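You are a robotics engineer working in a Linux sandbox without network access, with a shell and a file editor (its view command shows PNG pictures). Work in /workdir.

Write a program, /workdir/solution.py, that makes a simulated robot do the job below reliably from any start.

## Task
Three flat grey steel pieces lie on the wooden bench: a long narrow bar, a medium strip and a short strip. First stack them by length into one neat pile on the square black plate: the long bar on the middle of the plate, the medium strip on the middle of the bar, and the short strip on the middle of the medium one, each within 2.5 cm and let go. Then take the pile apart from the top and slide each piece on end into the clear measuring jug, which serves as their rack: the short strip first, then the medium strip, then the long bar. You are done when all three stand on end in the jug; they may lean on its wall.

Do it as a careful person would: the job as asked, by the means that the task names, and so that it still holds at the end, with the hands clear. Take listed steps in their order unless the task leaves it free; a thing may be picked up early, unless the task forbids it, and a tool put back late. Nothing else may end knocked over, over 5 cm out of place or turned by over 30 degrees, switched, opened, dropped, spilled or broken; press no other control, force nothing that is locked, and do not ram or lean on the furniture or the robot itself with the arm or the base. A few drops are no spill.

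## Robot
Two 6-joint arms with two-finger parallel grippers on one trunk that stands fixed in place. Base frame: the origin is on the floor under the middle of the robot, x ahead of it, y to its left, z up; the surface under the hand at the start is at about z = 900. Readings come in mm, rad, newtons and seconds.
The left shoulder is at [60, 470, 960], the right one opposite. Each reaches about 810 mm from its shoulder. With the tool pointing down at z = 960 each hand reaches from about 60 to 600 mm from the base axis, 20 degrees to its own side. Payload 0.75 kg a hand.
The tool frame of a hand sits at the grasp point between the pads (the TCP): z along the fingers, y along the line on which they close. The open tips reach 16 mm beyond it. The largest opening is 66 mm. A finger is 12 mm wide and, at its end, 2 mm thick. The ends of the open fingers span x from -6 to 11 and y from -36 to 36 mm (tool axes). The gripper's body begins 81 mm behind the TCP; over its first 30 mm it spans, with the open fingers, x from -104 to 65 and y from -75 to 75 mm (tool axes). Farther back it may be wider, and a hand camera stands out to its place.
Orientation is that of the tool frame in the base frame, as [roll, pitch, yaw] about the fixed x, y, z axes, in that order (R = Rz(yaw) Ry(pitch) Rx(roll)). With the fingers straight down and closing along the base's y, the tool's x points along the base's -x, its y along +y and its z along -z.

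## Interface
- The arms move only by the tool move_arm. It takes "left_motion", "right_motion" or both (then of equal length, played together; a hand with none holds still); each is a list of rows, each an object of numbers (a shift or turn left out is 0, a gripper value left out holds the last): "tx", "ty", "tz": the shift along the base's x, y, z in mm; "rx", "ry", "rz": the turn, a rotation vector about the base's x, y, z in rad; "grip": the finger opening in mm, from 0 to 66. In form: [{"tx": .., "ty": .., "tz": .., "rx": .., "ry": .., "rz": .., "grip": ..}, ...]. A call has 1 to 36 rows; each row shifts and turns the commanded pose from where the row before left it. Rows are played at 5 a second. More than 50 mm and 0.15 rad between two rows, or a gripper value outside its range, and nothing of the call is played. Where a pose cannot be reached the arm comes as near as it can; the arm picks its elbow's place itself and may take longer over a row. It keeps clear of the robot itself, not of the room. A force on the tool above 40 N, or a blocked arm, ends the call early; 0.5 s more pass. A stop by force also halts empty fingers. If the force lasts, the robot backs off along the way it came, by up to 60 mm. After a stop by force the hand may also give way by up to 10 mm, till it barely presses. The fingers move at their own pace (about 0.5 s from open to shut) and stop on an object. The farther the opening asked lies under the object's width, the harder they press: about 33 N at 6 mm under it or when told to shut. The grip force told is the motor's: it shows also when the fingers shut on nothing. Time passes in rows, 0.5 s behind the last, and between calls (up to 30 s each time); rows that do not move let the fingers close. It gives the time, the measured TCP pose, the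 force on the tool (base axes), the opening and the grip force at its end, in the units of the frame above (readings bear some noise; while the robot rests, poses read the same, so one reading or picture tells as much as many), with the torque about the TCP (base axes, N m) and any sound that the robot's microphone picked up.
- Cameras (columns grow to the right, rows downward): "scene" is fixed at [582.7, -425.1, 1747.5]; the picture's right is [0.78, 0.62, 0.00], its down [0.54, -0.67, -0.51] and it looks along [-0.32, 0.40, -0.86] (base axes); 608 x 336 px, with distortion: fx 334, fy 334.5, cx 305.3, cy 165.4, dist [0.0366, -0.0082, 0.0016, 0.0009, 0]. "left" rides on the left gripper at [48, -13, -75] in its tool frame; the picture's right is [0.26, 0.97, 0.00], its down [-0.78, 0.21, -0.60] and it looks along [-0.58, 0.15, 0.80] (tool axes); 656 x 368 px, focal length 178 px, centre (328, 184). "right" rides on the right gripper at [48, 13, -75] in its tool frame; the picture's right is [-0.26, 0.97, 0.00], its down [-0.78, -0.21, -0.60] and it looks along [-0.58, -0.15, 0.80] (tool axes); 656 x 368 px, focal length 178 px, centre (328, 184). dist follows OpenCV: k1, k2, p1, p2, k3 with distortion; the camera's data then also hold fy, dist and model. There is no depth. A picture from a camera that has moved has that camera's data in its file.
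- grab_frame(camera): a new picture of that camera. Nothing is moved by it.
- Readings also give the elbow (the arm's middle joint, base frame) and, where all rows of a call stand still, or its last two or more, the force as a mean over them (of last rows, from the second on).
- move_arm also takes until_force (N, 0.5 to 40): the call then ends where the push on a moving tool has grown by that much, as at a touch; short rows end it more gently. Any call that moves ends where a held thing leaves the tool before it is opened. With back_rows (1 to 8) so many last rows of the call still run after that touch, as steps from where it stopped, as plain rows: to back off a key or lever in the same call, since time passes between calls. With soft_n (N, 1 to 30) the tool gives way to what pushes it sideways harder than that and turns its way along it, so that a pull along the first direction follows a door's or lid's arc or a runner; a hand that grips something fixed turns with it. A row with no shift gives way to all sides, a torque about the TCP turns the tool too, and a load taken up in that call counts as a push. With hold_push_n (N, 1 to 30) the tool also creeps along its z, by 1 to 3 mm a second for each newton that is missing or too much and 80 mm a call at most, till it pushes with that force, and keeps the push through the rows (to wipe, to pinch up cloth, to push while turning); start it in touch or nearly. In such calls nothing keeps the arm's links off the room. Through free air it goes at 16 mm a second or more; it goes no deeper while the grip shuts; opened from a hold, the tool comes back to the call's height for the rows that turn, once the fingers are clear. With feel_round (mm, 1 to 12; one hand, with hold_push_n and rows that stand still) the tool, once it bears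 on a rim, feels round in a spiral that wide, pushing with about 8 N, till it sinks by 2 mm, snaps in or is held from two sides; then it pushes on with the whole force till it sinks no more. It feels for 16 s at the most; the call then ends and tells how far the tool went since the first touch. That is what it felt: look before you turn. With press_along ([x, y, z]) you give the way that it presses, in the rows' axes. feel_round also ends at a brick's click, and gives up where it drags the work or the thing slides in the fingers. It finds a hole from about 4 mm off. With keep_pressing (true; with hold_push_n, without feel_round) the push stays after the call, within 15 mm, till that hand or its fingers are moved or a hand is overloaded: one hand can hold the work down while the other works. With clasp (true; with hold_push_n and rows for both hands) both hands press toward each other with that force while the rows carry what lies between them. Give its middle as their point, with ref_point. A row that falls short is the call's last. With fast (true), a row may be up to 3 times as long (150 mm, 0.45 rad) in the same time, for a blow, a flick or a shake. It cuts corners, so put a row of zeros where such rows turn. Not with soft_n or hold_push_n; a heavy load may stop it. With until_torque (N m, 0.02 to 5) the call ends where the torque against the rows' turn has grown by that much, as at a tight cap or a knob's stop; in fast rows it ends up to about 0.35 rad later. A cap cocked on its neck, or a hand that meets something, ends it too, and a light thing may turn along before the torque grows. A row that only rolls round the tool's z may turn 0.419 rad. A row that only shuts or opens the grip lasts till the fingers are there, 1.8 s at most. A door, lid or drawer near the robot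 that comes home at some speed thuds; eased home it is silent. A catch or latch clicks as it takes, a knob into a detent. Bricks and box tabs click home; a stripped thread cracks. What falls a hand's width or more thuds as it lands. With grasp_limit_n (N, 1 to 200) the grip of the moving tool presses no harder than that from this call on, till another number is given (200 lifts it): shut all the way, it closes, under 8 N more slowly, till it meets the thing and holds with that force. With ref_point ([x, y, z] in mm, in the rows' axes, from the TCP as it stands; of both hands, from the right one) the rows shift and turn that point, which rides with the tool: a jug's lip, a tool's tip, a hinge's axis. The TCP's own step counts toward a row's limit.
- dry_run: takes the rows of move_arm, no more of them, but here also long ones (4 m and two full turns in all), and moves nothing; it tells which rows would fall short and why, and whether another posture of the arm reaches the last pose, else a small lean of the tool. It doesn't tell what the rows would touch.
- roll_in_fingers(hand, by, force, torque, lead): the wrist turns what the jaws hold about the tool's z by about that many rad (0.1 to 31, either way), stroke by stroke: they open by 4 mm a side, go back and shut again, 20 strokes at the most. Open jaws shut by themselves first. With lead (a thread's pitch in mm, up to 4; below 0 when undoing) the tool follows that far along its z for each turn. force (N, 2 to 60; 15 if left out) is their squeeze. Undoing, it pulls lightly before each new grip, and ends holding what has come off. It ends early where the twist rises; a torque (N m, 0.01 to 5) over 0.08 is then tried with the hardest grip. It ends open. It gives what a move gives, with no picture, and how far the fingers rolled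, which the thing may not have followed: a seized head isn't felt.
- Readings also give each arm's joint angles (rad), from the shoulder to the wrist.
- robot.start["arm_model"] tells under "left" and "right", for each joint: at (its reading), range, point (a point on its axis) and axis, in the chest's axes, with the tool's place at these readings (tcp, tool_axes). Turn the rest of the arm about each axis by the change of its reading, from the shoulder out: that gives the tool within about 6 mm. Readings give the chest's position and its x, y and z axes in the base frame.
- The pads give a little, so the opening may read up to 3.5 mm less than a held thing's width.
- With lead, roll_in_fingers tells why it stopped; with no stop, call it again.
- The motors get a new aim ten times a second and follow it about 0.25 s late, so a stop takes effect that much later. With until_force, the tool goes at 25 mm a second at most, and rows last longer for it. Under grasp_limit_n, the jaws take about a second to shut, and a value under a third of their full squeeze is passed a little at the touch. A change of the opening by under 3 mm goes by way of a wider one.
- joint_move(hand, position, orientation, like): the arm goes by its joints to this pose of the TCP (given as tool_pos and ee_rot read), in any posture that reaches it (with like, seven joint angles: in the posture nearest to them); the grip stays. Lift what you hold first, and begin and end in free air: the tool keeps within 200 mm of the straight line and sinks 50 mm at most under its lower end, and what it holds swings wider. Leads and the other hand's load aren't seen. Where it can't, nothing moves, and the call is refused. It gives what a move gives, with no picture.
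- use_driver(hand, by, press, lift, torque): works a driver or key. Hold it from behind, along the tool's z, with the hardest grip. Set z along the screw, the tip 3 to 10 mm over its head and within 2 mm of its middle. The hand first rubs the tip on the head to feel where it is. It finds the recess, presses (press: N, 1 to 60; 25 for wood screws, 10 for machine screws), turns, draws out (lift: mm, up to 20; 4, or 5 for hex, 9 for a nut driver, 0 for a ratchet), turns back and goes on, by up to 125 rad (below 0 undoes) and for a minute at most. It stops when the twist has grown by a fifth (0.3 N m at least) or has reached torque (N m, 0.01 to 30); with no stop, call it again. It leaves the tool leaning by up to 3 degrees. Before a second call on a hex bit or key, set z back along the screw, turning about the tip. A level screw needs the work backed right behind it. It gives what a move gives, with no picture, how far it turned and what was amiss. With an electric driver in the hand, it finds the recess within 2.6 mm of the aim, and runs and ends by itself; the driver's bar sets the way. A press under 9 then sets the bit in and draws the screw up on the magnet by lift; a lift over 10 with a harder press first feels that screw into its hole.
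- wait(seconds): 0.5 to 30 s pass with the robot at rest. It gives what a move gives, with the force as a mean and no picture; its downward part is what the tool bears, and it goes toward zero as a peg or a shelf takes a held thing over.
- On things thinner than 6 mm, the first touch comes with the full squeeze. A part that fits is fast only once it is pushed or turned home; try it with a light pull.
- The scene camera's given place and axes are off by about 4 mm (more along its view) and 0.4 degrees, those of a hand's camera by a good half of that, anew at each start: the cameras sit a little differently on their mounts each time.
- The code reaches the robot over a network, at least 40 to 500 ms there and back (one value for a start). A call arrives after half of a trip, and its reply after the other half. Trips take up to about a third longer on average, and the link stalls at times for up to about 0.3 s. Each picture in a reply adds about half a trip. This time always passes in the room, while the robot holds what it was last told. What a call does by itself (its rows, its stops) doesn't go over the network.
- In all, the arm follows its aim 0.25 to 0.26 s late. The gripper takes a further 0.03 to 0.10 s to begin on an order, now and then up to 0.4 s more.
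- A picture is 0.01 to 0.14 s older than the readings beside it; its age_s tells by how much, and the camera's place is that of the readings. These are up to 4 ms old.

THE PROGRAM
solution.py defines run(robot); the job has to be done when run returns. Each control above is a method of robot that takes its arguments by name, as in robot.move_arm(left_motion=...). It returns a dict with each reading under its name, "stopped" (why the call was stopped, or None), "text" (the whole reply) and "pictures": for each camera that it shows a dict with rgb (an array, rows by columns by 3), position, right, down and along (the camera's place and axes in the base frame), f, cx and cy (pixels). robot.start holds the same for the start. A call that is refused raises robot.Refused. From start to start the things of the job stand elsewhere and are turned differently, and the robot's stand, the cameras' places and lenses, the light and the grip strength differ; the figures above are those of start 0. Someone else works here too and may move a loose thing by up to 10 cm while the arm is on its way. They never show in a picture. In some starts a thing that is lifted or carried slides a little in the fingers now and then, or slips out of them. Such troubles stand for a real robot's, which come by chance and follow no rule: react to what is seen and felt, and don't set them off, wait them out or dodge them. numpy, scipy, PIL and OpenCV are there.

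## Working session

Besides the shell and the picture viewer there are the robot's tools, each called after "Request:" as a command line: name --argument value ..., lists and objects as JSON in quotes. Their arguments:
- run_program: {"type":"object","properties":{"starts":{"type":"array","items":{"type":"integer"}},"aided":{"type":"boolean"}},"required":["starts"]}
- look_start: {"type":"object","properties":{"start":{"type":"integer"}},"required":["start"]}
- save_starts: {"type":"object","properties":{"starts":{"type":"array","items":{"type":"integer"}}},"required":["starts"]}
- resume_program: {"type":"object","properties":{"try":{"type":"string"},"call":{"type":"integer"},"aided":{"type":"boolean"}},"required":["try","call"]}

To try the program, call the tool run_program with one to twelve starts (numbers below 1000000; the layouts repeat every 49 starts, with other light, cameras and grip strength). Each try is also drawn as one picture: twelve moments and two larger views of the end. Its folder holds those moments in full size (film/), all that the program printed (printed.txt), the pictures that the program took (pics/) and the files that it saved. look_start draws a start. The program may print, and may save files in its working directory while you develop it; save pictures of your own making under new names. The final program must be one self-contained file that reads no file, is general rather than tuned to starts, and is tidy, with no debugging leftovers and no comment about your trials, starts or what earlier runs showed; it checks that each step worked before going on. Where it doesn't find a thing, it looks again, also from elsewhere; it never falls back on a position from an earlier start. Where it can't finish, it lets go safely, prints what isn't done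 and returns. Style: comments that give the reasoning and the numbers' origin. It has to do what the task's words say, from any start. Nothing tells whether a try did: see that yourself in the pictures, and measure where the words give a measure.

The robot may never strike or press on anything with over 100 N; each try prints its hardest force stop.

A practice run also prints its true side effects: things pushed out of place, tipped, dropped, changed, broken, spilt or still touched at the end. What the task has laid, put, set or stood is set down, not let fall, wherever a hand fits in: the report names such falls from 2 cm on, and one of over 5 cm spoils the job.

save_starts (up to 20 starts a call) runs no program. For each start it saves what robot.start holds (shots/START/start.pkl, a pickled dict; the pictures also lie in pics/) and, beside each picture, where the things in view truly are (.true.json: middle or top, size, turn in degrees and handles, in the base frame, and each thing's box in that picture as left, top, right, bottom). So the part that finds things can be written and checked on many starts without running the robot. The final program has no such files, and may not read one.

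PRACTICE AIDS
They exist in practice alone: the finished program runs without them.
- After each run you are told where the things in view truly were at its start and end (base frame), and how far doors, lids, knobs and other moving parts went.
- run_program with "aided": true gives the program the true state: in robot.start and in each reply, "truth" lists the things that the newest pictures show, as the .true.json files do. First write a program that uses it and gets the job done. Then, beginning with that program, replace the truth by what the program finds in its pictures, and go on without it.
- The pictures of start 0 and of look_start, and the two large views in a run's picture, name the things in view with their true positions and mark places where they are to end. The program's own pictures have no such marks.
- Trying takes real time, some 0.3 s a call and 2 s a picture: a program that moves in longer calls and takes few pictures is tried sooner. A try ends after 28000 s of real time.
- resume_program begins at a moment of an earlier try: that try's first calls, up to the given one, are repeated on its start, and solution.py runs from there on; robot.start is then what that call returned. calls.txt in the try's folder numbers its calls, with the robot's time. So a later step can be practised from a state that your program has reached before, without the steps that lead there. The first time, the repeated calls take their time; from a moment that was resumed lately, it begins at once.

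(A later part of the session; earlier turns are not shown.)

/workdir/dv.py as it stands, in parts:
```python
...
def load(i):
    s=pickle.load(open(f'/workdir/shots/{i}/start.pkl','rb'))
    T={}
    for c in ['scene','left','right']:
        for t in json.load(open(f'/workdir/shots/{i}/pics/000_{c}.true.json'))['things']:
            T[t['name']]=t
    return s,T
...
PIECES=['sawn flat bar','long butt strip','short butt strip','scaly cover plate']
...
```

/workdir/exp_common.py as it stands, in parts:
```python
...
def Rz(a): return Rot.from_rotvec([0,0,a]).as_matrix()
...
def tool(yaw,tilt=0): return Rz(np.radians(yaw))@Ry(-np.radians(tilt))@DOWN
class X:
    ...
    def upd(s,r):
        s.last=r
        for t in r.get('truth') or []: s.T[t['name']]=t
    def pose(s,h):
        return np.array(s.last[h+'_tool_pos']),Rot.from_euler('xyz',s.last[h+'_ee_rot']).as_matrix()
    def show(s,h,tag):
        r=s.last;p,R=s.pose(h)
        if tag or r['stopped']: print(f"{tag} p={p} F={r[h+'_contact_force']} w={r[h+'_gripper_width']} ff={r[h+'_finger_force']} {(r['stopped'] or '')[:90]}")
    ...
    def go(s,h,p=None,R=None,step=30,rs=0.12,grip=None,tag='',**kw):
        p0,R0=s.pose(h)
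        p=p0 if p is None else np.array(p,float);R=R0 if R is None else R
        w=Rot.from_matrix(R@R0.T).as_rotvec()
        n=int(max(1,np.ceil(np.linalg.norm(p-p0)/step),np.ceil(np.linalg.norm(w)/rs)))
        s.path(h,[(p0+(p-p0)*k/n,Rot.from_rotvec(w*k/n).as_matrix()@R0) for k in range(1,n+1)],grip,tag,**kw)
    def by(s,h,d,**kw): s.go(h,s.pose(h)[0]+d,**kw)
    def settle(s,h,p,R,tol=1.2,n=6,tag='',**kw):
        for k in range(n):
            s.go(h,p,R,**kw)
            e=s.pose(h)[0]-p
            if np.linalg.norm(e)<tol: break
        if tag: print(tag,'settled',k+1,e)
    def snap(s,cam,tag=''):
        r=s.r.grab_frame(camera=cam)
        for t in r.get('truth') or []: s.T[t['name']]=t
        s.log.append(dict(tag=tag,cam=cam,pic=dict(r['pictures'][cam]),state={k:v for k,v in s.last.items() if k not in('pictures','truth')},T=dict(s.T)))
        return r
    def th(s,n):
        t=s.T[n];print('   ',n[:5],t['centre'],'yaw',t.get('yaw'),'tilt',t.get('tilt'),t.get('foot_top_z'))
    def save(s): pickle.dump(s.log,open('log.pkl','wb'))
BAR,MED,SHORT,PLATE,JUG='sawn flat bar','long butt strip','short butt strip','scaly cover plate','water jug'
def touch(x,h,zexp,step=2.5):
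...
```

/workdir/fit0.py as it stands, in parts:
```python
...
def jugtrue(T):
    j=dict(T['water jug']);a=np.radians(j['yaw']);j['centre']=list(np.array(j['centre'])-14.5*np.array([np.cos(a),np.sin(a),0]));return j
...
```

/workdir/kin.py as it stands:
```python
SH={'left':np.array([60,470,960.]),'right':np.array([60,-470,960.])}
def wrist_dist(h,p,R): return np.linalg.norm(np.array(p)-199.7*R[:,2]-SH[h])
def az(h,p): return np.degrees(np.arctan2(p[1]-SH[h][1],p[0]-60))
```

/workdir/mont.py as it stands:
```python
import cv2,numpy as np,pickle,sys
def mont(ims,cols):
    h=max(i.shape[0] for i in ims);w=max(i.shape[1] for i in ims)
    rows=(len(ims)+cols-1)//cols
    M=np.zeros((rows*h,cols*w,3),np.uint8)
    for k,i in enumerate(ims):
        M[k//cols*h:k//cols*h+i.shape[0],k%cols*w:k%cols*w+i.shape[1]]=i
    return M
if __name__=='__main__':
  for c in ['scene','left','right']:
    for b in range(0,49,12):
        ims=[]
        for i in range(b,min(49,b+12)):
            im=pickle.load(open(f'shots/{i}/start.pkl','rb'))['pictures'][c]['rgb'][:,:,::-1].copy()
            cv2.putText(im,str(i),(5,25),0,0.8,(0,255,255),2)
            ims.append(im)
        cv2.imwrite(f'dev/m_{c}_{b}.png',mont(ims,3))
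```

```bash
cd /workdir; cat > fit1.py <<'E'
from fit0 import *
out=pickle.load(open('dev/cal.pkl','rb'))
def fk(m,q):
    at=np.array(m['at']);ax=np.array(m['axis']);pt=np.array(m['point'])+[0,0,960]
    R=np.eye(3);t=np.zeros(3);J=[]
    for j in (0,1,3,4,5,6):
        a=ax[j]/np.linalg.norm(ax[j]);J.append((R@a,R@pt[j]+t))
        Rj=Rot.from_rotvec(a*(q[j]-at[j])).as_matrix();t=t+R@(pt[j]-Rj@pt[j]);R=R@Rj
    p=R@(np.array(m['tcp'])+[0,0,960])+t
    return p,J
def sk(v): return np.array([[0,-v[2],v[1]],[v[2],0,-v[0]],[-v[1],v[0],0]])
for (i,h),rs in out.items():
    m=load(i)[0]['arm_model'][h]
    for name in ('joint','joint+mount','joint+mount+flex','joint+mount+base','all'):
        A=[];b=[];Wt=[]
        for r in rs:
            if r['n']<200: continue
            p,J=fk(m,r['q']);Jm=np.array([np.r_[np.cross(a,p-o),a] for a,o in J]).T
            R=r['R'];cols=[Jm];pri=[.1]*6
            if 'mount' in name or name=='all':
                cols.append(np.block([[R,np.zeros((3,3))],[np.zeros((3,3)),R]]));pri+=[2]*3+[.005]*3
            if 'flex' in name or name=='all':
                cm=[(J[1][1]+J[2][1])/2,(J[2][1]+J[4][1])/2,J[4][1]*.55+p*.45];ms=[.8,.8,.9]
                tau=[sum(np.cross(cm[k]-J[j][1],[0,0,-9.8e-3*ms[k]])@J[j][0] for k in range(f,3)) for j,f in((1,0),(2,1),(3,2),(4,2))]
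                cols.append(Jm[:,1:5]*tau);pri+=[.005,.005,.02,.02]
            if 'base' in name or name=='all':
                cols.append(np.r_[np.eye(3),np.zeros((3,3))]);pri+=[15]*3
            A.append(np.hstack(cols));b.append(r['x']);Wt.append(1/np.r_[[2]*3,[.006]*3])
        A=np.vstack(A);b=np.concatenate(b);Wt=np.concatenate(Wt);pri=np.array(pri)
        s=np.linalg.lstsq(np.vstack([A*Wt[:,None],np.diag(1/pri)]),np.r_[b*Wt,pri*0],rcond=None)[0]
        e=(A@s-b).reshape(-1,6)
        print(i,h,f'{name:17s} rms',np.sqrt((e[:,:3]**2).mean()).round(1),np.degrees(np.sqrt((e[:,3:]**2).mean())).round(2),'off',np.degrees(s[:6]).round(1), s[6:9].round(1) if name=='all' else '', s[-3:].round(1) if name=='all' else '',(s[12:16]*1000).round(1) if name=='all' else '')
E
python3 fit1.py
```

```text
0 left joint             rms 3.2 0.37 off [-0.1 -0.1  0.1 -1.1 -0.2  0.3]   
0 left joint+mount       rms 2.7 0.3 off [ 0.2  0.3 -0.1 -1.4 -0.3  0.5]   
0 left joint+mount+flex  rms 2.5 0.3 off [ 0.2  0.   1.6 -1.4 -0.5  0.5]   
0 left joint+mount+base  rms 2.7 0.29 off [ 0.2  0.5 -0.1 -1.4 -0.5  0.5]   
0 left all               rms 2.5 0.29 off [ 0.2  0.1  1.6 -1.4 -0.7  0.5] [ 2.4  1.4 -1.2] [-0.5  0.8  3.1] [ 0.6 -7.  -0.5 14.7]
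0 right joint             rms 3.7 0.45 off [ 2.8  0.5 -0.2 -6.3 -0.2  1.5]   
0 right joint+mount       rms 2.1 0.29 off [ 2.3  0.3 -0.3 -5.9  0.3  1.3]   
0 right joint+mount+flex  rms 2.1 0.29 off [ 2.3  0.3 -0.9 -6.   0.2  1.3]   
0 right joint+mount+base  rms 1.6 0.29 off [ 2.1 -0.3 -0.  -5.9  0.8  1.3]   
0 right all               rms 1.6 0.28 off [ 2.2 -0.5 -0.6 -5.8  0.8  1.3] [-2.3  1.4  1.4] [ 5.8  5.  -4.5] [ 0.5  3.1  4.1 -5.3]
4 left joint             rms 1.8 0.36 off [ 0.2  0.3 -0.6 -0.7  0.4  0.3]   
4 left joint+mount       rms 1.7 0.22 off [ 0.3  0.3 -0.3 -0.8  0.4  0.3]   
4 left joint+mount+flex  rms 1.7 0.22 off [ 0.3  0.4 -0.2 -0.8  0.4  0.3]   
4 left joint+mount+base  rms 1.6 0.21 off [ 0.   0.3 -0.1 -0.8  0.2  0. ]   
4 left all               rms 1.6 0.21 off [-0.1  0.5 -0.1 -0.8  0.2 -0.1] [0.2 2.3 0.2] [-2.8 -2.5  3.6] [-0.4 -0.3 -9.8 -7.2]
4 right joint             rms 3.6 0.41 off [ 0.3 -1.3  1.7  0.9 -1.8  4.6]   
4 right joint+mount       rms 1.3 0.13 off [-0.1 -0.2  0.2  1.3 -1.2  4.1]   
4 right joint+mount+flex  rms 1.3 0.13 off [-0.1 -0.4  0.1  1.3 -1.1  4.1]   
4 right joint+mount+base  rms 1.0 0.14 off [-0.4  0.7 -0.7  1.2 -1.3  3.9]   
4 right all               rms 1.0 0.13 off [-0.3  1.1 -0.9  1.2 -1.2  4. ] [ 1.2  1.7 -1. ] [-9.3 -6.3  0.3] [-0.8  0.2 -9.  -7.2]
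13 left joint             rms 3.5 0.27 off [-0.2  0.1 -0.1  0.1  0.3  0.2]   
13 left joint+mount       rms 2.4 0.19 off [-0.4 -0.5  0.8  0.   0.3  0. ]   
13 left joint+mount+flex  rms 2.2 0.19 off [-0.3 -0.9 -0.  -0.1  0.3  0.1]   
13 left joint+mount+base  rms 2.3 0.18 off [-0.3 -0.4  0.7 -0.   0.3  0.1]   
13 left all               rms 2.2 0.18 off [-0.1 -0.9 -0.1 -0.1  0.3  0.3] [-4.8 -0.8  2.3] [ 1.2  2.  -0.4] [  1.3   4.  -15.3 -15.9]
13 right joint             rms 4.6 0.41 off [ 0.6 -1.2  1.3 -0.3 -2.1  1.4]   
13 right joint+mount       rms 3.0 0.26 off [ 0.4 -0.4  0.7 -0.1 -2.   1.3]   
13 right joint+mount+flex  rms 2.8 0.25 off [ 0.5 -0.9 -0.6 -0.2 -2.1  1.4]   
13 right joint+mount+base  rms 2.6 0.24 off [ 0.   0.5  0.  -0.2 -2.2  0.9]   
13 right all               rms 2.5 0.25 off [ 0.1  0.3 -1.1 -0.3 -2.3  1. ] [ 1.6  0.7 -1.3] [-9.4 -2.2  2.6] [ 0.6  5.6 -9.6 -1.8]
27 left joint             rms 4.9 0.54 off [-2.2 -0.9 -0.1  2.5  2.3  2.5]   
27 left joint+mount       rms 2.0 0.26 off [-1.4 -0.5  0.4  2.1  1.6  2.9]   
27 left joint+mount+flex  rms 2.0 0.26 off [-1.4 -0.8  0.   2.1  1.6  2.9]   
27 left joint+mount+base  rms 2.0 0.26 off [-0.8  0.3 -0.1  2.1  1.2  3.4]   
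27 left all               rms 2.0 0.26 off [-0.8  0.3 -0.7  2.1  1.3  3.4] [ 2.3  2.3 -3.5] [-2.8 10.   7.2] [ 0.   2.6 -2.1 -7. ]
27 right joint             rms 3.7 0.37 off [ 0.3 -2.5  2.3  2.1 -3.2 -0.5]   
27 right joint+mount       rms 2.6 0.23 off [-0.4 -1.4  0.9  2.8 -2.6 -1.2]   
27 right joint+mount+flex  rms 2.2 0.28 off [-0.3 -2.2  1.6  2.7 -2.9 -1.1]   
27 right joint+mount+base  rms 1.4 0.24 off [-0.9  0.2 -0.6  2.8 -2.9 -1.6]   
27 right all               rms 1.4 0.23 off [-0.9  0.4 -0.9  2.7 -3.1 -1.6] [-1.3  2.  -0.2] [-15.9  -7.9   0.2] [-0.3  0.5 -8.5  6.6]
```

```bash
cd /workdir; cat > e5.py <<'E'
def inhand(x,h,name,tag):
    t=x.T[name];p,R=x.pose(h);c=R.T@(np.array(t['centre'])-p)
    d=c-[4,0,12]
    print(f"{tag:10s} c_tool={c} dist={np.hypot(d[0],d[2]):.1f} beta={np.degrees(np.arctan2(-d[0],d[2])):.1f} tilt={t['tilt']} z={t['foot_top_z']} w={x.last[h+'_gripper_width']} ff={x.last[h+'_finger_force']}")
def run(robot):
    x=X(robot);h='left';name=SHORT;inset=16;tilt=25
    x.go('right',[300,-560,1180],tool(0,20),step=45)
    t=x.T[name];c=np.array(t['centre']);L=t['size'][0]
    R=tool(0,tilt);piv=np.array([6,0,12])
    x.go(h,[c[0]-70,c[1]-30,1100],R,grip=66);x.snap(h)
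    c=np.array(x.T[name]['centre']);g=np.array([c[0]-L/2+inset,c[1],904.])
    x.settle(h,g+[0,0,40]-R@piv,R,tag='pre')
    touch(x,h,(g-R@piv)[2])
    p=x.pose(h)[0];g=np.array(x.T[name]['centre'])+[-L/2+inset,0,0]
    x.settle(h,np.r_[(g-R@piv)[:2],p[2]+2.5],R,tol=.8,n=10,tag='up')
    x.go(h,grip=0,tag='close');x.snap(h);inhand(x,h,name,'closed')
    x.by(h,[0,0,40],step=6);inhand(x,h,name,'lift')
    x.by(h,[0,0,100],step=15);inhand(x,h,name,'lift')
    for f in (20,14,10,8):
        x.go(h,grip=0,grasp_limit_n=f);x.upd(robot.wait(seconds=1));inhand(x,h,name,f'lim{f}')
    x.snap(h)
    for a in (35,45,55):
        x.go(h,None,tool(0,a),rs=.05);inhand(x,h,name,f'tilt{a}')
    x.go(h,grip=0,grasp_limit_n=200);x.upd(robot.wait(seconds=1));inhand(x,h,name,'firm');x.snap(h)
    t=x.T[name];p,R=x.pose(h)
    beta=90-t['tilt']-55
    j=x.T[JUG];a=np.radians(j['yaw']);J=np.array(j['centre'])-14.5*np.array([np.cos(a),np.sin(a),0])
    yaw=az(h,J);u=Rz(np.radians(yaw))[:,0]
    x.go(h,[p[0]-30,p[1],1200],tool(0,-beta));inhand(x,h,name,'vert')
    R=tool(yaw,-beta-5)
    x.settle(h,np.r_[(J-u*100)[:2],1190],R);x.snap(h);inhand(x,h,name,'back')
    for z in (1180,1120,1070,1045,1035,1028,1022,1016,1012):
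        x.settle(h,np.r_[(J+u*22)[:2],z],R,n=3,step=10);x.show(h,f'z{z}');inhand(x,h,name,'');x.th(JUG)
        if z in(1180,1070,1022): x.snap(h)
        if x.T[name]['foot_top_z'][0]<905.5:break
    x.go(h,grip=58,tag='open');x.th(name);x.snap(h)
    x.by(h,-R[:,2]*30+[0,0,70],step=10);x.th(name);x.th(JUG);x.snap(h)
    x.go(h,np.r_[J[:2]-u[:2]*10,1130],tool(yaw,0),grip=66);x.snap(h);x.snap('scene')
    x.save()
E
cat exp_common.py kin.py e5.py > solution.py
```

```text
(no output)
```

Request:
run_program --starts '[13]' --aided true

```text
start 13: the program ran to its end; ended at 89 s after 79 calls; force stops 0; side effects: none; picture: runs/009_start13/film.png
truly, at the start (base frame, mm): sawn flat bar middle [496.0, -238.0, 905.0], turned -180.0 degrees; scaly cover plate middle [436.0, -73.0, 903.0], turned -138.0 degrees; long butt strip middle [379.0, -389.0, 904.0], turned -180.0 degrees; short butt strip middle [453.0, 253.0, 904.0], turned -180.0 degrees; jug top [451.0, 115.0, 904.0], turned 176.0 degrees; water jug middle [436.0, 116.0, 972.0], turned 176.0 degrees; right fitting bench drawer middle [498.0, -179.0, 778.0], slid to 0.0 (shut 0.0, open 415.0)
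truly, at the end (base frame, mm): sawn flat bar middle [496.0, -238.0, 905.0], turned -180.0 degrees; scaly cover plate middle [436.0, -73.0, 903.0], turned -138.0 degrees; long butt strip middle [379.0, -389.0, 904.0], turned -180.0 degrees; short butt strip middle [471.0, 99.0, 962.0], turned -46.0 degrees; water jug middle [437.0, 116.0, 972.0], turned 176.0 degrees; lid middle [800.0, -10.0, 1019.0], turned -180.0 degrees; steel offcut middle [787.0, 233.0, 918.0], turned -110.0 degrees; tin of primer middle [800.0, -10.0, 958.0], turned -180.0 degrees; scrap dish middle [810.0, 210.0, 921.0], turned -180.0 degrees
truly, parts that move: right fitting bench drawer slides from 0 (shut) to 415 (open) mm: 0 at the start, 0 to 0 on the way, 0 at the end; left fitting bench drawer slides from 0 (shut) to 415 (open) mm: 0 at the start, 0 to 0 on the way, 0 at the end
 c_tool=[16.2  3.2 61.2] dist=50.7 beta=-14.0 tilt=75 z=[926.0, 1045.0] w=49.6 ff=13.7
lim10      c_tool=[16.4  3.8 61.2] dist=50.8 beta=-14.1 tilt=75 z=[927.0, 1046.0] w=49.9 ff=11.0
lim8       c_tool=[18.1  3.6 60.6] dist=50.6 beta=-16.1 tilt=77 z=[927.0, 1047.0] w=49.9 ff=8.5
tilt35     c_tool=[27.1  3.7 59.5] dist=52.8 beta=-26.0 tilt=77 z=[930.0, 1048.0] w=49.9 ff=8.9
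tilt45     c_tool=[35.   3.3 56.2] dist=54.0 beta=-35.1 tilt=76 z=[929.0, 1048.0] w=49.9 ff=8.2
tilt55     c_tool=[41.5  4.9 51.2] dist=54.2 beta=-43.7 tilt=75 z=[930.0, 1049.0] w=49.6 ff=9.3
firm       c_tool=[43.4  4.  50.5] dist=55.1 beta=-45.6 tilt=77 z=[930.0, 1049.0] w=49.7 ff=21.3
vert       c_tool=[44.   3.2 50.4] dist=55.4 beta=-46.1 tilt=90 z=[1082.0, 1203.0] w=49.7 ff=21.0
back       c_tool=[46.5  2.3 49.2] dist=56.5 beta=-48.8 tilt=96 z=[1061.0, 1182.0] w=49.7 ff=21.5
z1180 p=[ 467.1  100.7 1180.8] F=[-19.4, 16.0, -22.4] w=49.7 ff=21.9 
           c_tool=[46.2  1.9 48.8] dist=56.0 beta=-48.9 tilt=96 z=[1054.0, 1174.0] w=49.7 ff=21.9
    water [436.0, 116.0, 972.0] yaw 176.0 tilt 0 [900.0, 1045.0]
z1120 p=[ 466.9   99.9 1121.1] F=[19.6, -16.7, 6.3] w=49.7 ff=21.1 
           c_tool=[46.8  2.5 48.7] dist=56.4 beta=-49.3 tilt=96 z=[994.0, 1115.0] w=49.7 ff=21.1
    water [436.0, 116.0, 972.0] yaw 176.0 tilt 0 [900.0, 1045.0]
z1070 p=[ 464.9  100.7 1074.9] F=[-8.4, 6.9, -12.7] w=49.7 ff=21.4 
           c_tool=[46.4  2.1 48.7] dist=56.1 beta=-49.1 tilt=96 z=[948.0, 1068.0] w=49.7 ff=21.4
    water [436.0, 116.0, 972.0] yaw 176.0 tilt 0 [900.0, 1045.0]
z1045 p=[ 467.   101.  1042.7] F=[-9.5, 8.1, -6.2] w=49.7 ff=21.1 
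           c_tool=[46.7  1.9 48.4] dist=56.1 beta=-49.5 tilt=96 z=[916.0, 1036.0] w=49.7 ff=21.1
    water [436.0, 116.0, 972.0] yaw 176.0 tilt 0 [900.0, 1045.0]
z1035 p=[ 465.9   99.2 1032.5] F=[5.0, -3.6, 3.1] w=49.7 ff=21.3 
           c_tool=[46.   2.3 48.6] dist=55.7 beta=-48.9 tilt=96 z=[906.0, 1026.0] w=49.7 ff=21.3
    water [436.0, 116.0, 972.0] yaw 176.0 tilt 0 [900.0, 1045.0]
z1028 p=[ 467.3   98.8 1030.6] F=[4.5, -6.0, 5.3] w=49.7 ff=21.4 
           c_tool=[47.6  1.9 47.4] dist=56.2 beta=-50.9 tilt=97 z=[904.0, 1024.0] w=49.7 ff=21.4
    water [436.0, 116.0, 972.0] yaw 176.0 tilt 0 [900.0, 1045.0]
open p=[ 466.4   97.8 1030.6] F=[4.4, -5.3, 2.4] w=57.4 ff=0.1 
    short [471.0, 99.0, 962.0] yaw -46.0 tilt 110 [904.0, 1019.0]
    short [471.0, 99.0, 962.0] yaw -46.0 tilt 110 [904.0, 1019.0]
    water [437.0, 116.0, 972.0] yaw 176.0 tilt 0 [900.0, 1045.0]
```

```bash
cd /workdir; head -10 runs/009_start13/printed.txt; python3 -c "
from dv import *
L=pickle.load(open('runs/009_start13/log.pkl','rb'))
print(len(L))
cv2.imwrite('dev/a.png',mont([L[k]['pic']['rgb'][:,:,::-1] for k in [1,2,4,5,6,8,9,10,11]],3))
"
```

```text
pre settled 6 [ 2.2 -0.8  1.1]
touch [928.8 926.2 923.5 921.1 919.5 919.3 919.3] [-3.6, -2.6, 21.4]
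up settled 10 [-1.4  0.9 -1.7]
close p=[407.6 252.7 920.6] F=[3.1, -2.1, 0.6] w=49.9 ff=21.4 
closed     c_tool=[-35.2   3.1  34.5] dist=45.2 beta=60.2 tilt=0 z=[900.0, 908.0] w=49.9 ff=21.4
lift       c_tool=[-30.    3.5  43.6] dist=46.4 beta=47.1 tilt=14 z=[900.0, 939.0] w=49.8 ff=21.1
lift       c_tool=[ 2.2  4.  61.4] dist=49.4 beta=2.1 tilt=59 z=[934.0, 1042.0] w=49.6 ff=21.6
lim20      c_tool=[ 2.2  3.4 60.8] dist=48.8 beta=2.1 tilt=58 z=[936.0, 1044.0] w=49.6 ff=21.6
lim14      c_tool=[16.2  3.2 61.2] dist=50.7 beta=-14.0 tilt=75 z=[926.0, 1045.0] w=49.6 ff=13.7
lim10      c_tool=[16.4  3.8 61.2] dist=50.8 beta=-14.1 tilt=75 z=[927.0, 1046.0] w=49.9 ff=11.0
11Traceback (most recent call last):
  File "<string>", line 5, in <module>
    cv2.imwrite('dev/a.png',mont([L[k]['pic']['rgb'][:,:,::-1] for k in [1,2,4,5,6,8,9,10,11]],3))
                                  ~^^^
IndexError: list index out of range
```

View /workdir/dev/a.png

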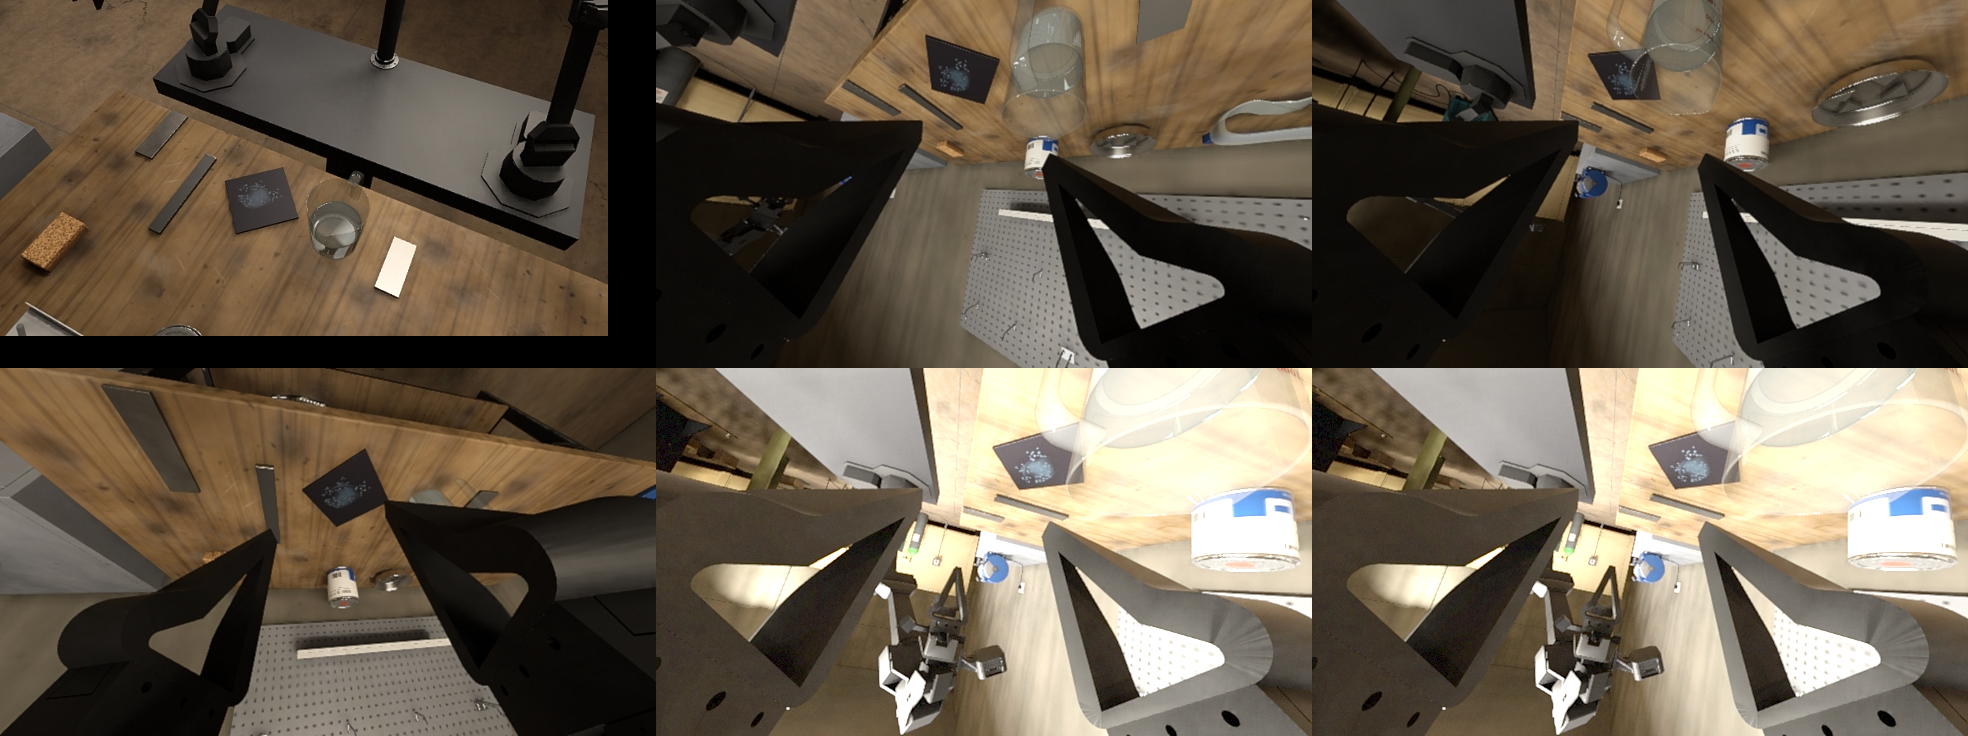

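```bash
cd /workdir; python3 -c "
from dv import *
L=pickle.load(open('runs/009_start13/log.pkl','rb'))
cv2.imwrite('dev/b.png',mont([L[k]['pic']['rgb'][:,:,::-1] for k in [1,2,3,4,5,7,8,9,10]],3))
"
```

```text
(no output)
```

View /workdir/dev/b.png

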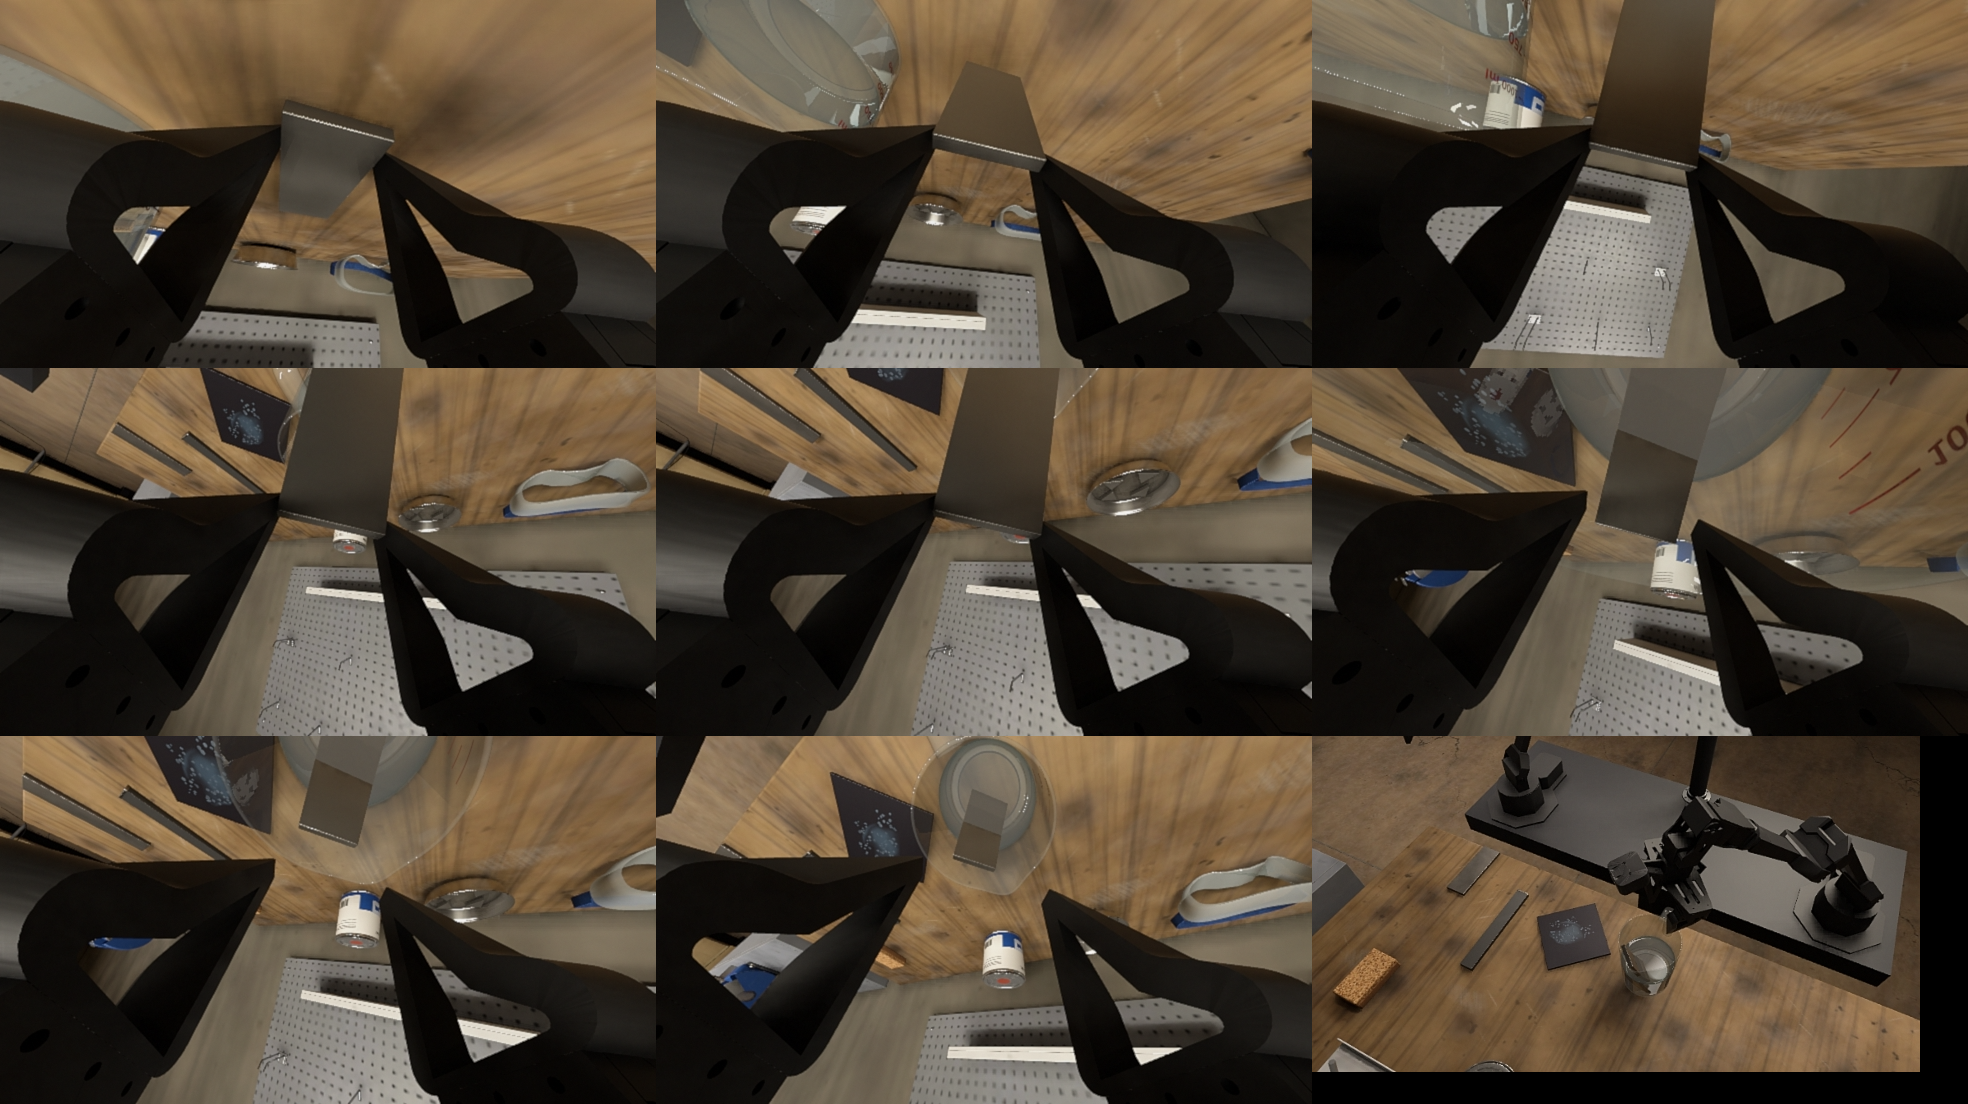

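```bash
cd /workdir; cat > feas.py <<'E'
from dv import *
from fit0 import jugtrue
import itertools
SH={'left':np.array([60,470,960.]),'right':np.array([60,-470,960.])}
def frames(yaw,tilt):
    yaw,tilt=np.broadcast_arrays(np.radians(yaw),np.radians(tilt))
    c,s,C,S=np.cos(yaw),np.sin(yaw),np.cos(tilt),np.sin(tilt)
    return np.stack([np.stack([-c*C,-s*C,-S],-1),np.stack([-s,c,0*c],-1),np.stack([c*S,s*S,-C],-1)],-1)
def arm(h,p,R):
    S=SH[h];W=p-199.7*R[...,2];d=W-S;D=np.linalg.norm(d,axis=-1);r=np.hypot(d[...,0],d[...,1])
    e=np.arctan2(d[...,2],r)+np.arccos(np.clip((306**2+D*D-300**2)/(2*306*D),-1,1))
    E=S+306*np.stack([np.cos(e)*d[...,0]/r,np.cos(e)*d[...,1]/r,np.sin(e)],-1)
    return W,E,D,e
def box(x,y,z,n=(3,3,2)): return np.array(list(itertools.product(*[np.linspace(*a,k) for a,k in zip((x,y,z),n)])))
HAND=np.vstack([box((-30,30),(-75,75),(-81,-120),(2,5,2)),box((-104,-60),(-25,25),(-81,-135),(2,2,2)),box((48,65),(-30,30),(-70,-111),(2,2,2)),box((-16,26),(-58,58),(-45,-65),(2,2,2)),box((-6,11),(-36,36),(16,16),(2,2,1))])
def clear(h,p,R,J,hd):
    W,E,D,e=arm(h,p,R)
    P=p[:,None]+np.einsum('nij,kj->nki',R,HAND);rad=np.zeros(len(HAND))
    t=np.linspace(0,1,10)[None,:,None]
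    P=np.concatenate([P,W[:,None]+t[:,::3]*80*R[:,None,:,2],W[:,None]+t*(E-W)[:,None],E[:,None]+t[:,1:5]*(SH[h]-E)[:,None]],1);rad=np.r_[rad,[40]*4,[36]*14]
    def cyl(c,r,top):
        a=np.linalg.norm(P[...,:2]-c,axis=-1)-r;b=P[...,2]-top
        return (np.where((a>0)&(b>0),np.hypot(a,b),np.maximum(a,b))-rad).min(1)
    if hd is None: c=cyl(J,101,1045)
    else:
        u=np.array([np.cos(hd),np.sin(hd)]);c=np.minimum.reduce([cyl(J,62,1045),cyl(J+u*80,22,1040),cyl(J-u*55,18,1045)])
    return c,D,e
def ok(h,p,R,J,hd,m=15,Dm=590):
    c,D,e=clear(h,p,R,J,hd);return (c>m)&(D<Dm)&(e>np.radians(12))
PIV=np.array([5,0,13.])
def station(h,pt,yaw,tilt,J,hd):
    yaw,tilt=np.broadcast_arrays(yaw,tilt);sh=yaw.shape
    R=frames(yaw.ravel(),tilt.ravel());p=np.broadcast_to(pt,sh+(3,)).reshape(-1,3)-R@PIV
    az=np.degrees(np.arctan2(p[:,1]-SH[h][1],p[:,0]-60));rel=(yaw.ravel()-az+180)%360-180
    return (ok(h,p,R,J,hd)&ok(h,p+[0,0,35]-R[...,2]*15,R,J,hd)&(abs(rel)<150)).reshape(sh)
TI=np.arange(0,41,5.);Y=np.arange(-180,180,10.)
if __name__=='__main__':
  for i in range(49):
    s,T=load(i);j=jugtrue(T);J=np.array(j['centre'][:2]);pl=np.array(T[PIECES[3]]['centre'])
    line=f'{i:2d} jug r '+' '.join(f'{np.linalg.norm(J-SH[h][:2]):.0f}' for h in SH)+f' d={np.linalg.norm(J-pl[:2]):.0f}'
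    for hd in (None,np.radians(j['yaw'])):
        yy,tt=np.meshgrid(Y,TI,indexing='ij');u=np.stack([np.cos(np.radians(yy)),np.sin(np.radians(yy)),0*yy],-1)
        line+='  ||'
        for h in SH:
            F=station(h,np.r_[pl[:2],910],yy,tt,J,hd);Eg=station(h,np.r_[pl[:2],920]-u*40,yy,tt,J,hd)&station(h,np.r_[pl[:2],910]-u*70,yy,tt,J,hd)
            mt=lambda F:(f'{TI[F.any(0)].min():2.0f}' if F.any() else '--')
            line+=f' {h[0]}: mid {mt(F)}({F.any(1).sum():2d}) end {mt(Eg)} pcs '
            for n in PIECES[:3]:
                line+=mt(station(h,np.array(T[n]['centre']),*np.meshgrid([0,180.],TI,indexing='ij'),J,hd))+' '
    print(line)
E
python3 feas.py
```

```text
 0 jug r 500 618 d=209  || l: mid --( 0) end -- pcs -- --  0  r: mid  0(30) end  0 pcs  0  0 --   || l: mid --( 0) end -- pcs -- --  0  r: mid  0(30) end  0 pcs  0  0 -- 
 1 jug r 408 837 d=217  || l: mid  0(26) end  0 pcs 30 -- 35  r: mid 25(10) end 20 pcs  0  0 --   || l: mid  0(30) end  0 pcs 30 --  0  r: mid 25(10) end 20 pcs  0  0 -- 
 2 jug r 606 817 d=237  || l: mid 20(11) end 10 pcs -- --  0  r: mid 10(15) end  0 pcs  0  0 --   || l: mid 20(12) end 10 pcs -- --  0  r: mid 10(15) end  0 pcs  0  0 -- 
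 3 jug r 404 757 d=220  || l: mid 10(15) end  5 pcs -- --  0  r: mid 10(16) end  0 pcs  0  0 --   || l: mid 10(16) end  0 pcs -- --  0  r: mid 10(16) end  0 pcs  0  0 -- 
 4 jug r 334 841 d=215  || l: mid  0(29) end  0 pcs 15 --  0  r: mid --( 0) end 40 pcs  5  0 --   || l: mid  0(30) end  0 pcs 15 --  0  r: mid --( 0) end 40 pcs  5  0 -- 
 5 jug r 414 731 d=199  || l: mid 10( 4) end 10 pcs -- -- --  r: mid 10(14) end  0 pcs  0  0 --   || l: mid 10(15) end  5 pcs -- -- --  r: mid 10(16) end  0 pcs  0  0 -- 
 6 jug r 452 759 d=172  || l: mid --( 0) end 40 pcs -- -- --  r: mid 30( 6) end 20 pcs  0  0 --   || l: mid 15( 6) end 15 pcs -- -- --  r: mid 30( 9) end 20 pcs  0  0 -- 
 7 jug r 382 728 d=244  || l: mid 20(12) end 20 pcs -- -- --  r: mid 15(14) end  5 pcs  0  0 --   || l: mid 20(13) end 10 pcs -- -- --  r: mid 15(15) end  5 pcs  0  0 -- 
 8 jug r 507 702 d=199  || l: mid --( 0) end -- pcs -- --  0  r: mid 10(13) end  0 pcs  0  0 --   || l: mid 40( 1) end 40 pcs -- --  0  r: mid 10(16) end  0 pcs  0  0 -- 
 9 jug r 473 656 d=218  || l: mid --( 0) end -- pcs -- --  5  r: mid  0(30) end  0 pcs 25  0 --   || l: mid 40( 1) end 35 pcs -- --  5  r: mid  0(30) end  0 pcs 25  0 -- 
10 jug r 406 860 d=216  || l: mid  5(17) end  0 pcs -- -- --  r: mid 40( 4) end 30 pcs 15  0 --   || l: mid  5(17) end  0 pcs -- -- --  r: mid 40( 4) end 30 pcs 15  0 -- 
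11 jug r 517 625 d=197  || l: mid 30( 2) end 25 pcs -- --  0  r: mid  0(30) end  0 pcs  0  0 --   || l: mid 25( 7) end 20 pcs -- --  0  r: mid  0(30) end  0 pcs  0  0 -- 
12 jug r 593 687 d=192  || l: mid --( 0) end 35 pcs -- --  0  r: mid  0(24) end  0 pcs  0  0 --   || l: mid 40( 1) end 30 pcs -- --  0  r: mid  0(30) end  0 pcs  0  0 -- 
13 jug r 528 703 d=189  || l: mid --( 0) end 35 pcs -- -- --  r: mid  0(21) end  0 pcs  0  0 --   || l: mid 30( 3) end 25 pcs -- -- --  r: mid  0(30) end  0 pcs  0  0 -- 
14 jug r 577 603 d=225  || l: mid --( 0) end -- pcs -- -- 15  r: mid  0(30) end  0 pcs  0  0 --   || l: mid --( 0) end -- pcs -- --  0  r: mid  0(30) end  0 pcs  0  0 -- 
15 jug r 548 720 d=249  || l: mid 25(10) end 15 pcs -- -- 25  r: mid  0(30) end  0 pcs  0  0 --   || l: mid 25(11) end 15 pcs -- --  0  r: mid  0(30) end  0 pcs  0  0 -- 
16 jug r 540 737 d=230  || l: mid 20(11) end 10 pcs -- --  0  r: mid  0(30) end  0 pcs  0  0 --   || l: mid 20(12) end 10 pcs -- --  0  r: mid  0(30) end  0 pcs  0  0 -- 
17 jug r 619 857 d=280  || l: mid --( 0) end -- pcs -- -- --  r: mid 30( 8) end 25 pcs 20  0 --   || l: mid --( 0) end -- pcs -- -- --  r: mid 30( 8) end 25 pcs 20  0 -- 
18 jug r 629 720 d=238  || l: mid 25( 9) end 15 pcs -- --  0  r: mid  0(30) end  0 pcs  0  0 --   || l: mid 25(11) end 15 pcs -- --  0  r: mid  0(30) end  0 pcs  0  0 -- 
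19 jug r 537 737 d=199  || l: mid 10( 9) end  0 pcs -- --  0  r: mid  0(30) end  0 pcs  0  0 --   || l: mid 10(16) end  0 pcs -- --  0  r: mid  0(30) end  0 pcs  0  0 -- 
20 jug r 521 874 d=283  || l: mid  0(30) end  0 pcs -- -- 30  r: mid 15(14) end 10 pcs  0  0 --   || l: mid  0(30) end  0 pcs -- --  5  r: mid 15(14) end 10 pcs  0  0 -- 
21 jug r 607 728 d=295  || l: mid 30(10) end 20 pcs -- --  0  r: mid  0(30) end  0 pcs  0  0 --   || l: mid 30(10) end 20 pcs -- --  0  r: mid  0(30) end  0 pcs  0  0 -- 
22 jug r 384 696 d=203  || l: mid 10( 6) end 20 pcs -- --  0  r: mid 10(13) end  0 pcs  0  0 --   || l: mid 10(15) end  5 pcs -- --  0  r: mid 10(16) end  0 pcs  0  0 -- 
23 jug r 420 713 d=226  || l: mid 25( 5) end 25 pcs -- --  0  r: mid 10(15) end  0 pcs  5  0 --   || l: mid 25( 8) end 20 pcs -- --  0  r: mid 10(15) end  0 pcs  5  0 -- 
24 jug r 449 703 d=170  || l: mid --( 0) end 25 pcs -- --  0  r: mid 25(12) end  5 pcs  0  0 --   || l: mid 10( 8) end  5 pcs -- --  0  r: mid  5(16) end  0 pcs  0  0 -- 
25 jug r 334 809 d=257  || l: mid  0(25) end  0 pcs -- --  0  r: mid 20(12) end 10 pcs  0  0 --   || l: mid  0(25) end  0 pcs -- --  0  r: mid 20(12) end 10 pcs  0  0 -- 
26 jug r 596 687 d=221  || l: mid 15(12) end 10 pcs -- -- --  r: mid  0(30) end  0 pcs  0  0 --   || l: mid 15(14) end 10 pcs -- --  0  r: mid  0(30) end  0 pcs  0  0 -- 
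27 jug r 427 797 d=187  || l: mid 40( 1) end 25 pcs 30 -- --  r: mid 40( 5) end 30 pcs  0  0 --   || l: mid 15(14) end  5 pcs 30 -- 15  r: mid 40( 5) end 30 pcs  0  0 -- 
28 jug r 549 733 d=228  || l: mid 25( 7) end 20 pcs -- -- --  r: mid  0(30) end  0 pcs  0  0 --   || l: mid 25(10) end 20 pcs -- --  0  r: mid  0(30) end  0 pcs  0  0 -- 
29 jug r 378 829 d=263  || l: mid 20(13) end 10 pcs -- --  0  r: mid 40( 4) end 30 pcs  0  0 --   || l: mid 20(13) end 10 pcs -- --  0  r: mid 40( 4) end 30 pcs  0  0 -- 
30 jug r 461 812 d=195  || l: mid 30( 2) end 25 pcs -- -- --  r: mid 40( 5) end 30 pcs 15  0 --   || l: mid 20(11) end 15 pcs -- --  0  r: mid 40( 5) end 30 pcs 15  0 -- 
31 jug r 461 771 d=259  || l: mid 25(11) end 15 pcs -- -- --  r: mid  0(30) end  0 pcs  0  0 --   || l: mid 25(11) end 15 pcs -- -- 40  r: mid  0(30) end  0 pcs  0  0 -- 
32 jug r 587 677 d=188  || l: mid --( 0) end -- pcs -- -- --  r: mid 10(10) end  0 pcs  0  0 --   || l: mid --( 0) end -- pcs -- -- --  r: mid 10(15) end  0 pcs  0  0 -- 
33 jug r 492 833 d=218  || l: mid  0(30) end  0 pcs -- --  5  r: mid 20(13) end 10 pcs  0  0 --   || l: mid  0(30) end  0 pcs -- --  0  r: mid 20(13) end 10 pcs  0  0 -- 
34 jug r 532 845 d=260  || l: mid 25(10) end 15 pcs -- -- 20  r: mid 20(13) end 10 pcs 15  0 --   || l: mid 25(10) end 15 pcs -- --  0  r: mid 20(13) end 10 pcs 15  0 -- 
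35 jug r 491 825 d=263  || l: mid 25(10) end 20 pcs -- -- --  r: mid 15(14) end 10 pcs  0  0 --   || l: mid 25(11) end 20 pcs -- -- 40  r: mid 15(14) end 10 pcs  0  0 -- 
36 jug r 600 625 d=190  || l: mid --( 0) end -- pcs -- --  0  r: mid  0(26) end  0 pcs  0  0 --   || l: mid --( 0) end 40 pcs -- --  0  r: mid  0(30) end  0 pcs  0  0 -- 
37 jug r 584 710 d=186  || l: mid --( 0) end 35 pcs -- -- 20  r: mid  0(21) end  0 pcs 10  0 --   || l: mid 35( 4) end 25 pcs -- --  0  r: mid  0(30) end  0 pcs 10  0 -- 
38 jug r 540 582 d=257  || l: mid --( 0) end -- pcs -- -- --  r: mid  0(30) end  0 pcs  0  0 --   || l: mid --( 0) end -- pcs -- --  0  r: mid  0(30) end  0 pcs  0  0 -- 
39 jug r 564 768 d=187  || l: mid --( 0) end -- pcs -- -- --  r: mid 25( 9) end 15 pcs  0  0 --   || l: mid 40( 1) end 30 pcs -- --  0  r: mid 25(11) end 15 pcs  0  0 -- 
40 jug r 517 706 d=282  || l: mid 35( 6) end 30 pcs -- -- --  r: mid  0(30) end  0 pcs  0  0 --   || l: mid 35( 6) end 30 pcs -- -- 20  r: mid  0(30) end  0 pcs  0  0 -- 
41 jug r 652 733 d=259  || l: mid --( 0) end -- pcs -- -- 25  r: mid  5(17) end  0 pcs  0  0 --   || l: mid --( 0) end -- pcs -- --  0  r: mid  5(17) end  0 pcs  0  0 -- 
42 jug r 518 799 d=295  || l: mid 40( 4) end 30 pcs -- -- --  r: mid  5(17) end  0 pcs  0  0 --   || l: mid 40( 4) end 30 pcs -- -- --  r: mid  5(17) end  0 pcs  0  0 -- 
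43 jug r 456 874 d=206  || l: mid 15( 6) end 10 pcs 40 -- 25  r: mid --( 0) end 40 pcs 20  0 --   || l: mid 15(14) end  5 pcs 40 --  0  r: mid --( 0) end 40 pcs 20  0 -- 
44 jug r 358 863 d=217  || l: mid  0(28) end  0 pcs 40 -- --  r: mid --( 0) end 35 pcs 30  0 --   || l: mid  0(30) end  0 pcs 40 --  0  r: mid --( 0) end 35 pcs 30  0 -- 
45 jug r 448 671 d=227  || l: mid 25( 6) end 20 pcs -- --  0  r: mid  0(30) end  0 pcs 20  0 --   || l: mid 25(11) end 15 pcs -- --  0  r: mid  0(30) end  0 pcs 20  0 -- 
46 jug r 330 813 d=247  || l: mid  0(30) end  0 pcs -- --  0  r: mid 15(15) end  5 pcs 20  0 --   || l: mid  0(30) end  0 pcs -- --  0  r: mid 15(15) end  5 pcs 20  0 -- 
47 jug r 550 799 d=249  || l: mid 30( 9) end 20 pcs -- -- 25  r: mid  5(17) end  0 pcs  0  0 --   || l: mid 30(10) end 20 pcs -- --  0  r: mid  5(17) end  0 pcs  0  0 -- 
48 jug r 528 720 d=260  || l: mid 20(12) end 15 pcs -- -- --  r: mid  0(30) end  0 pcs  5  0 --   || l: mid 20(12) end 15 pcs -- -- 15  r: mid  0(30) end  0 pcs  5  0 -- 
```

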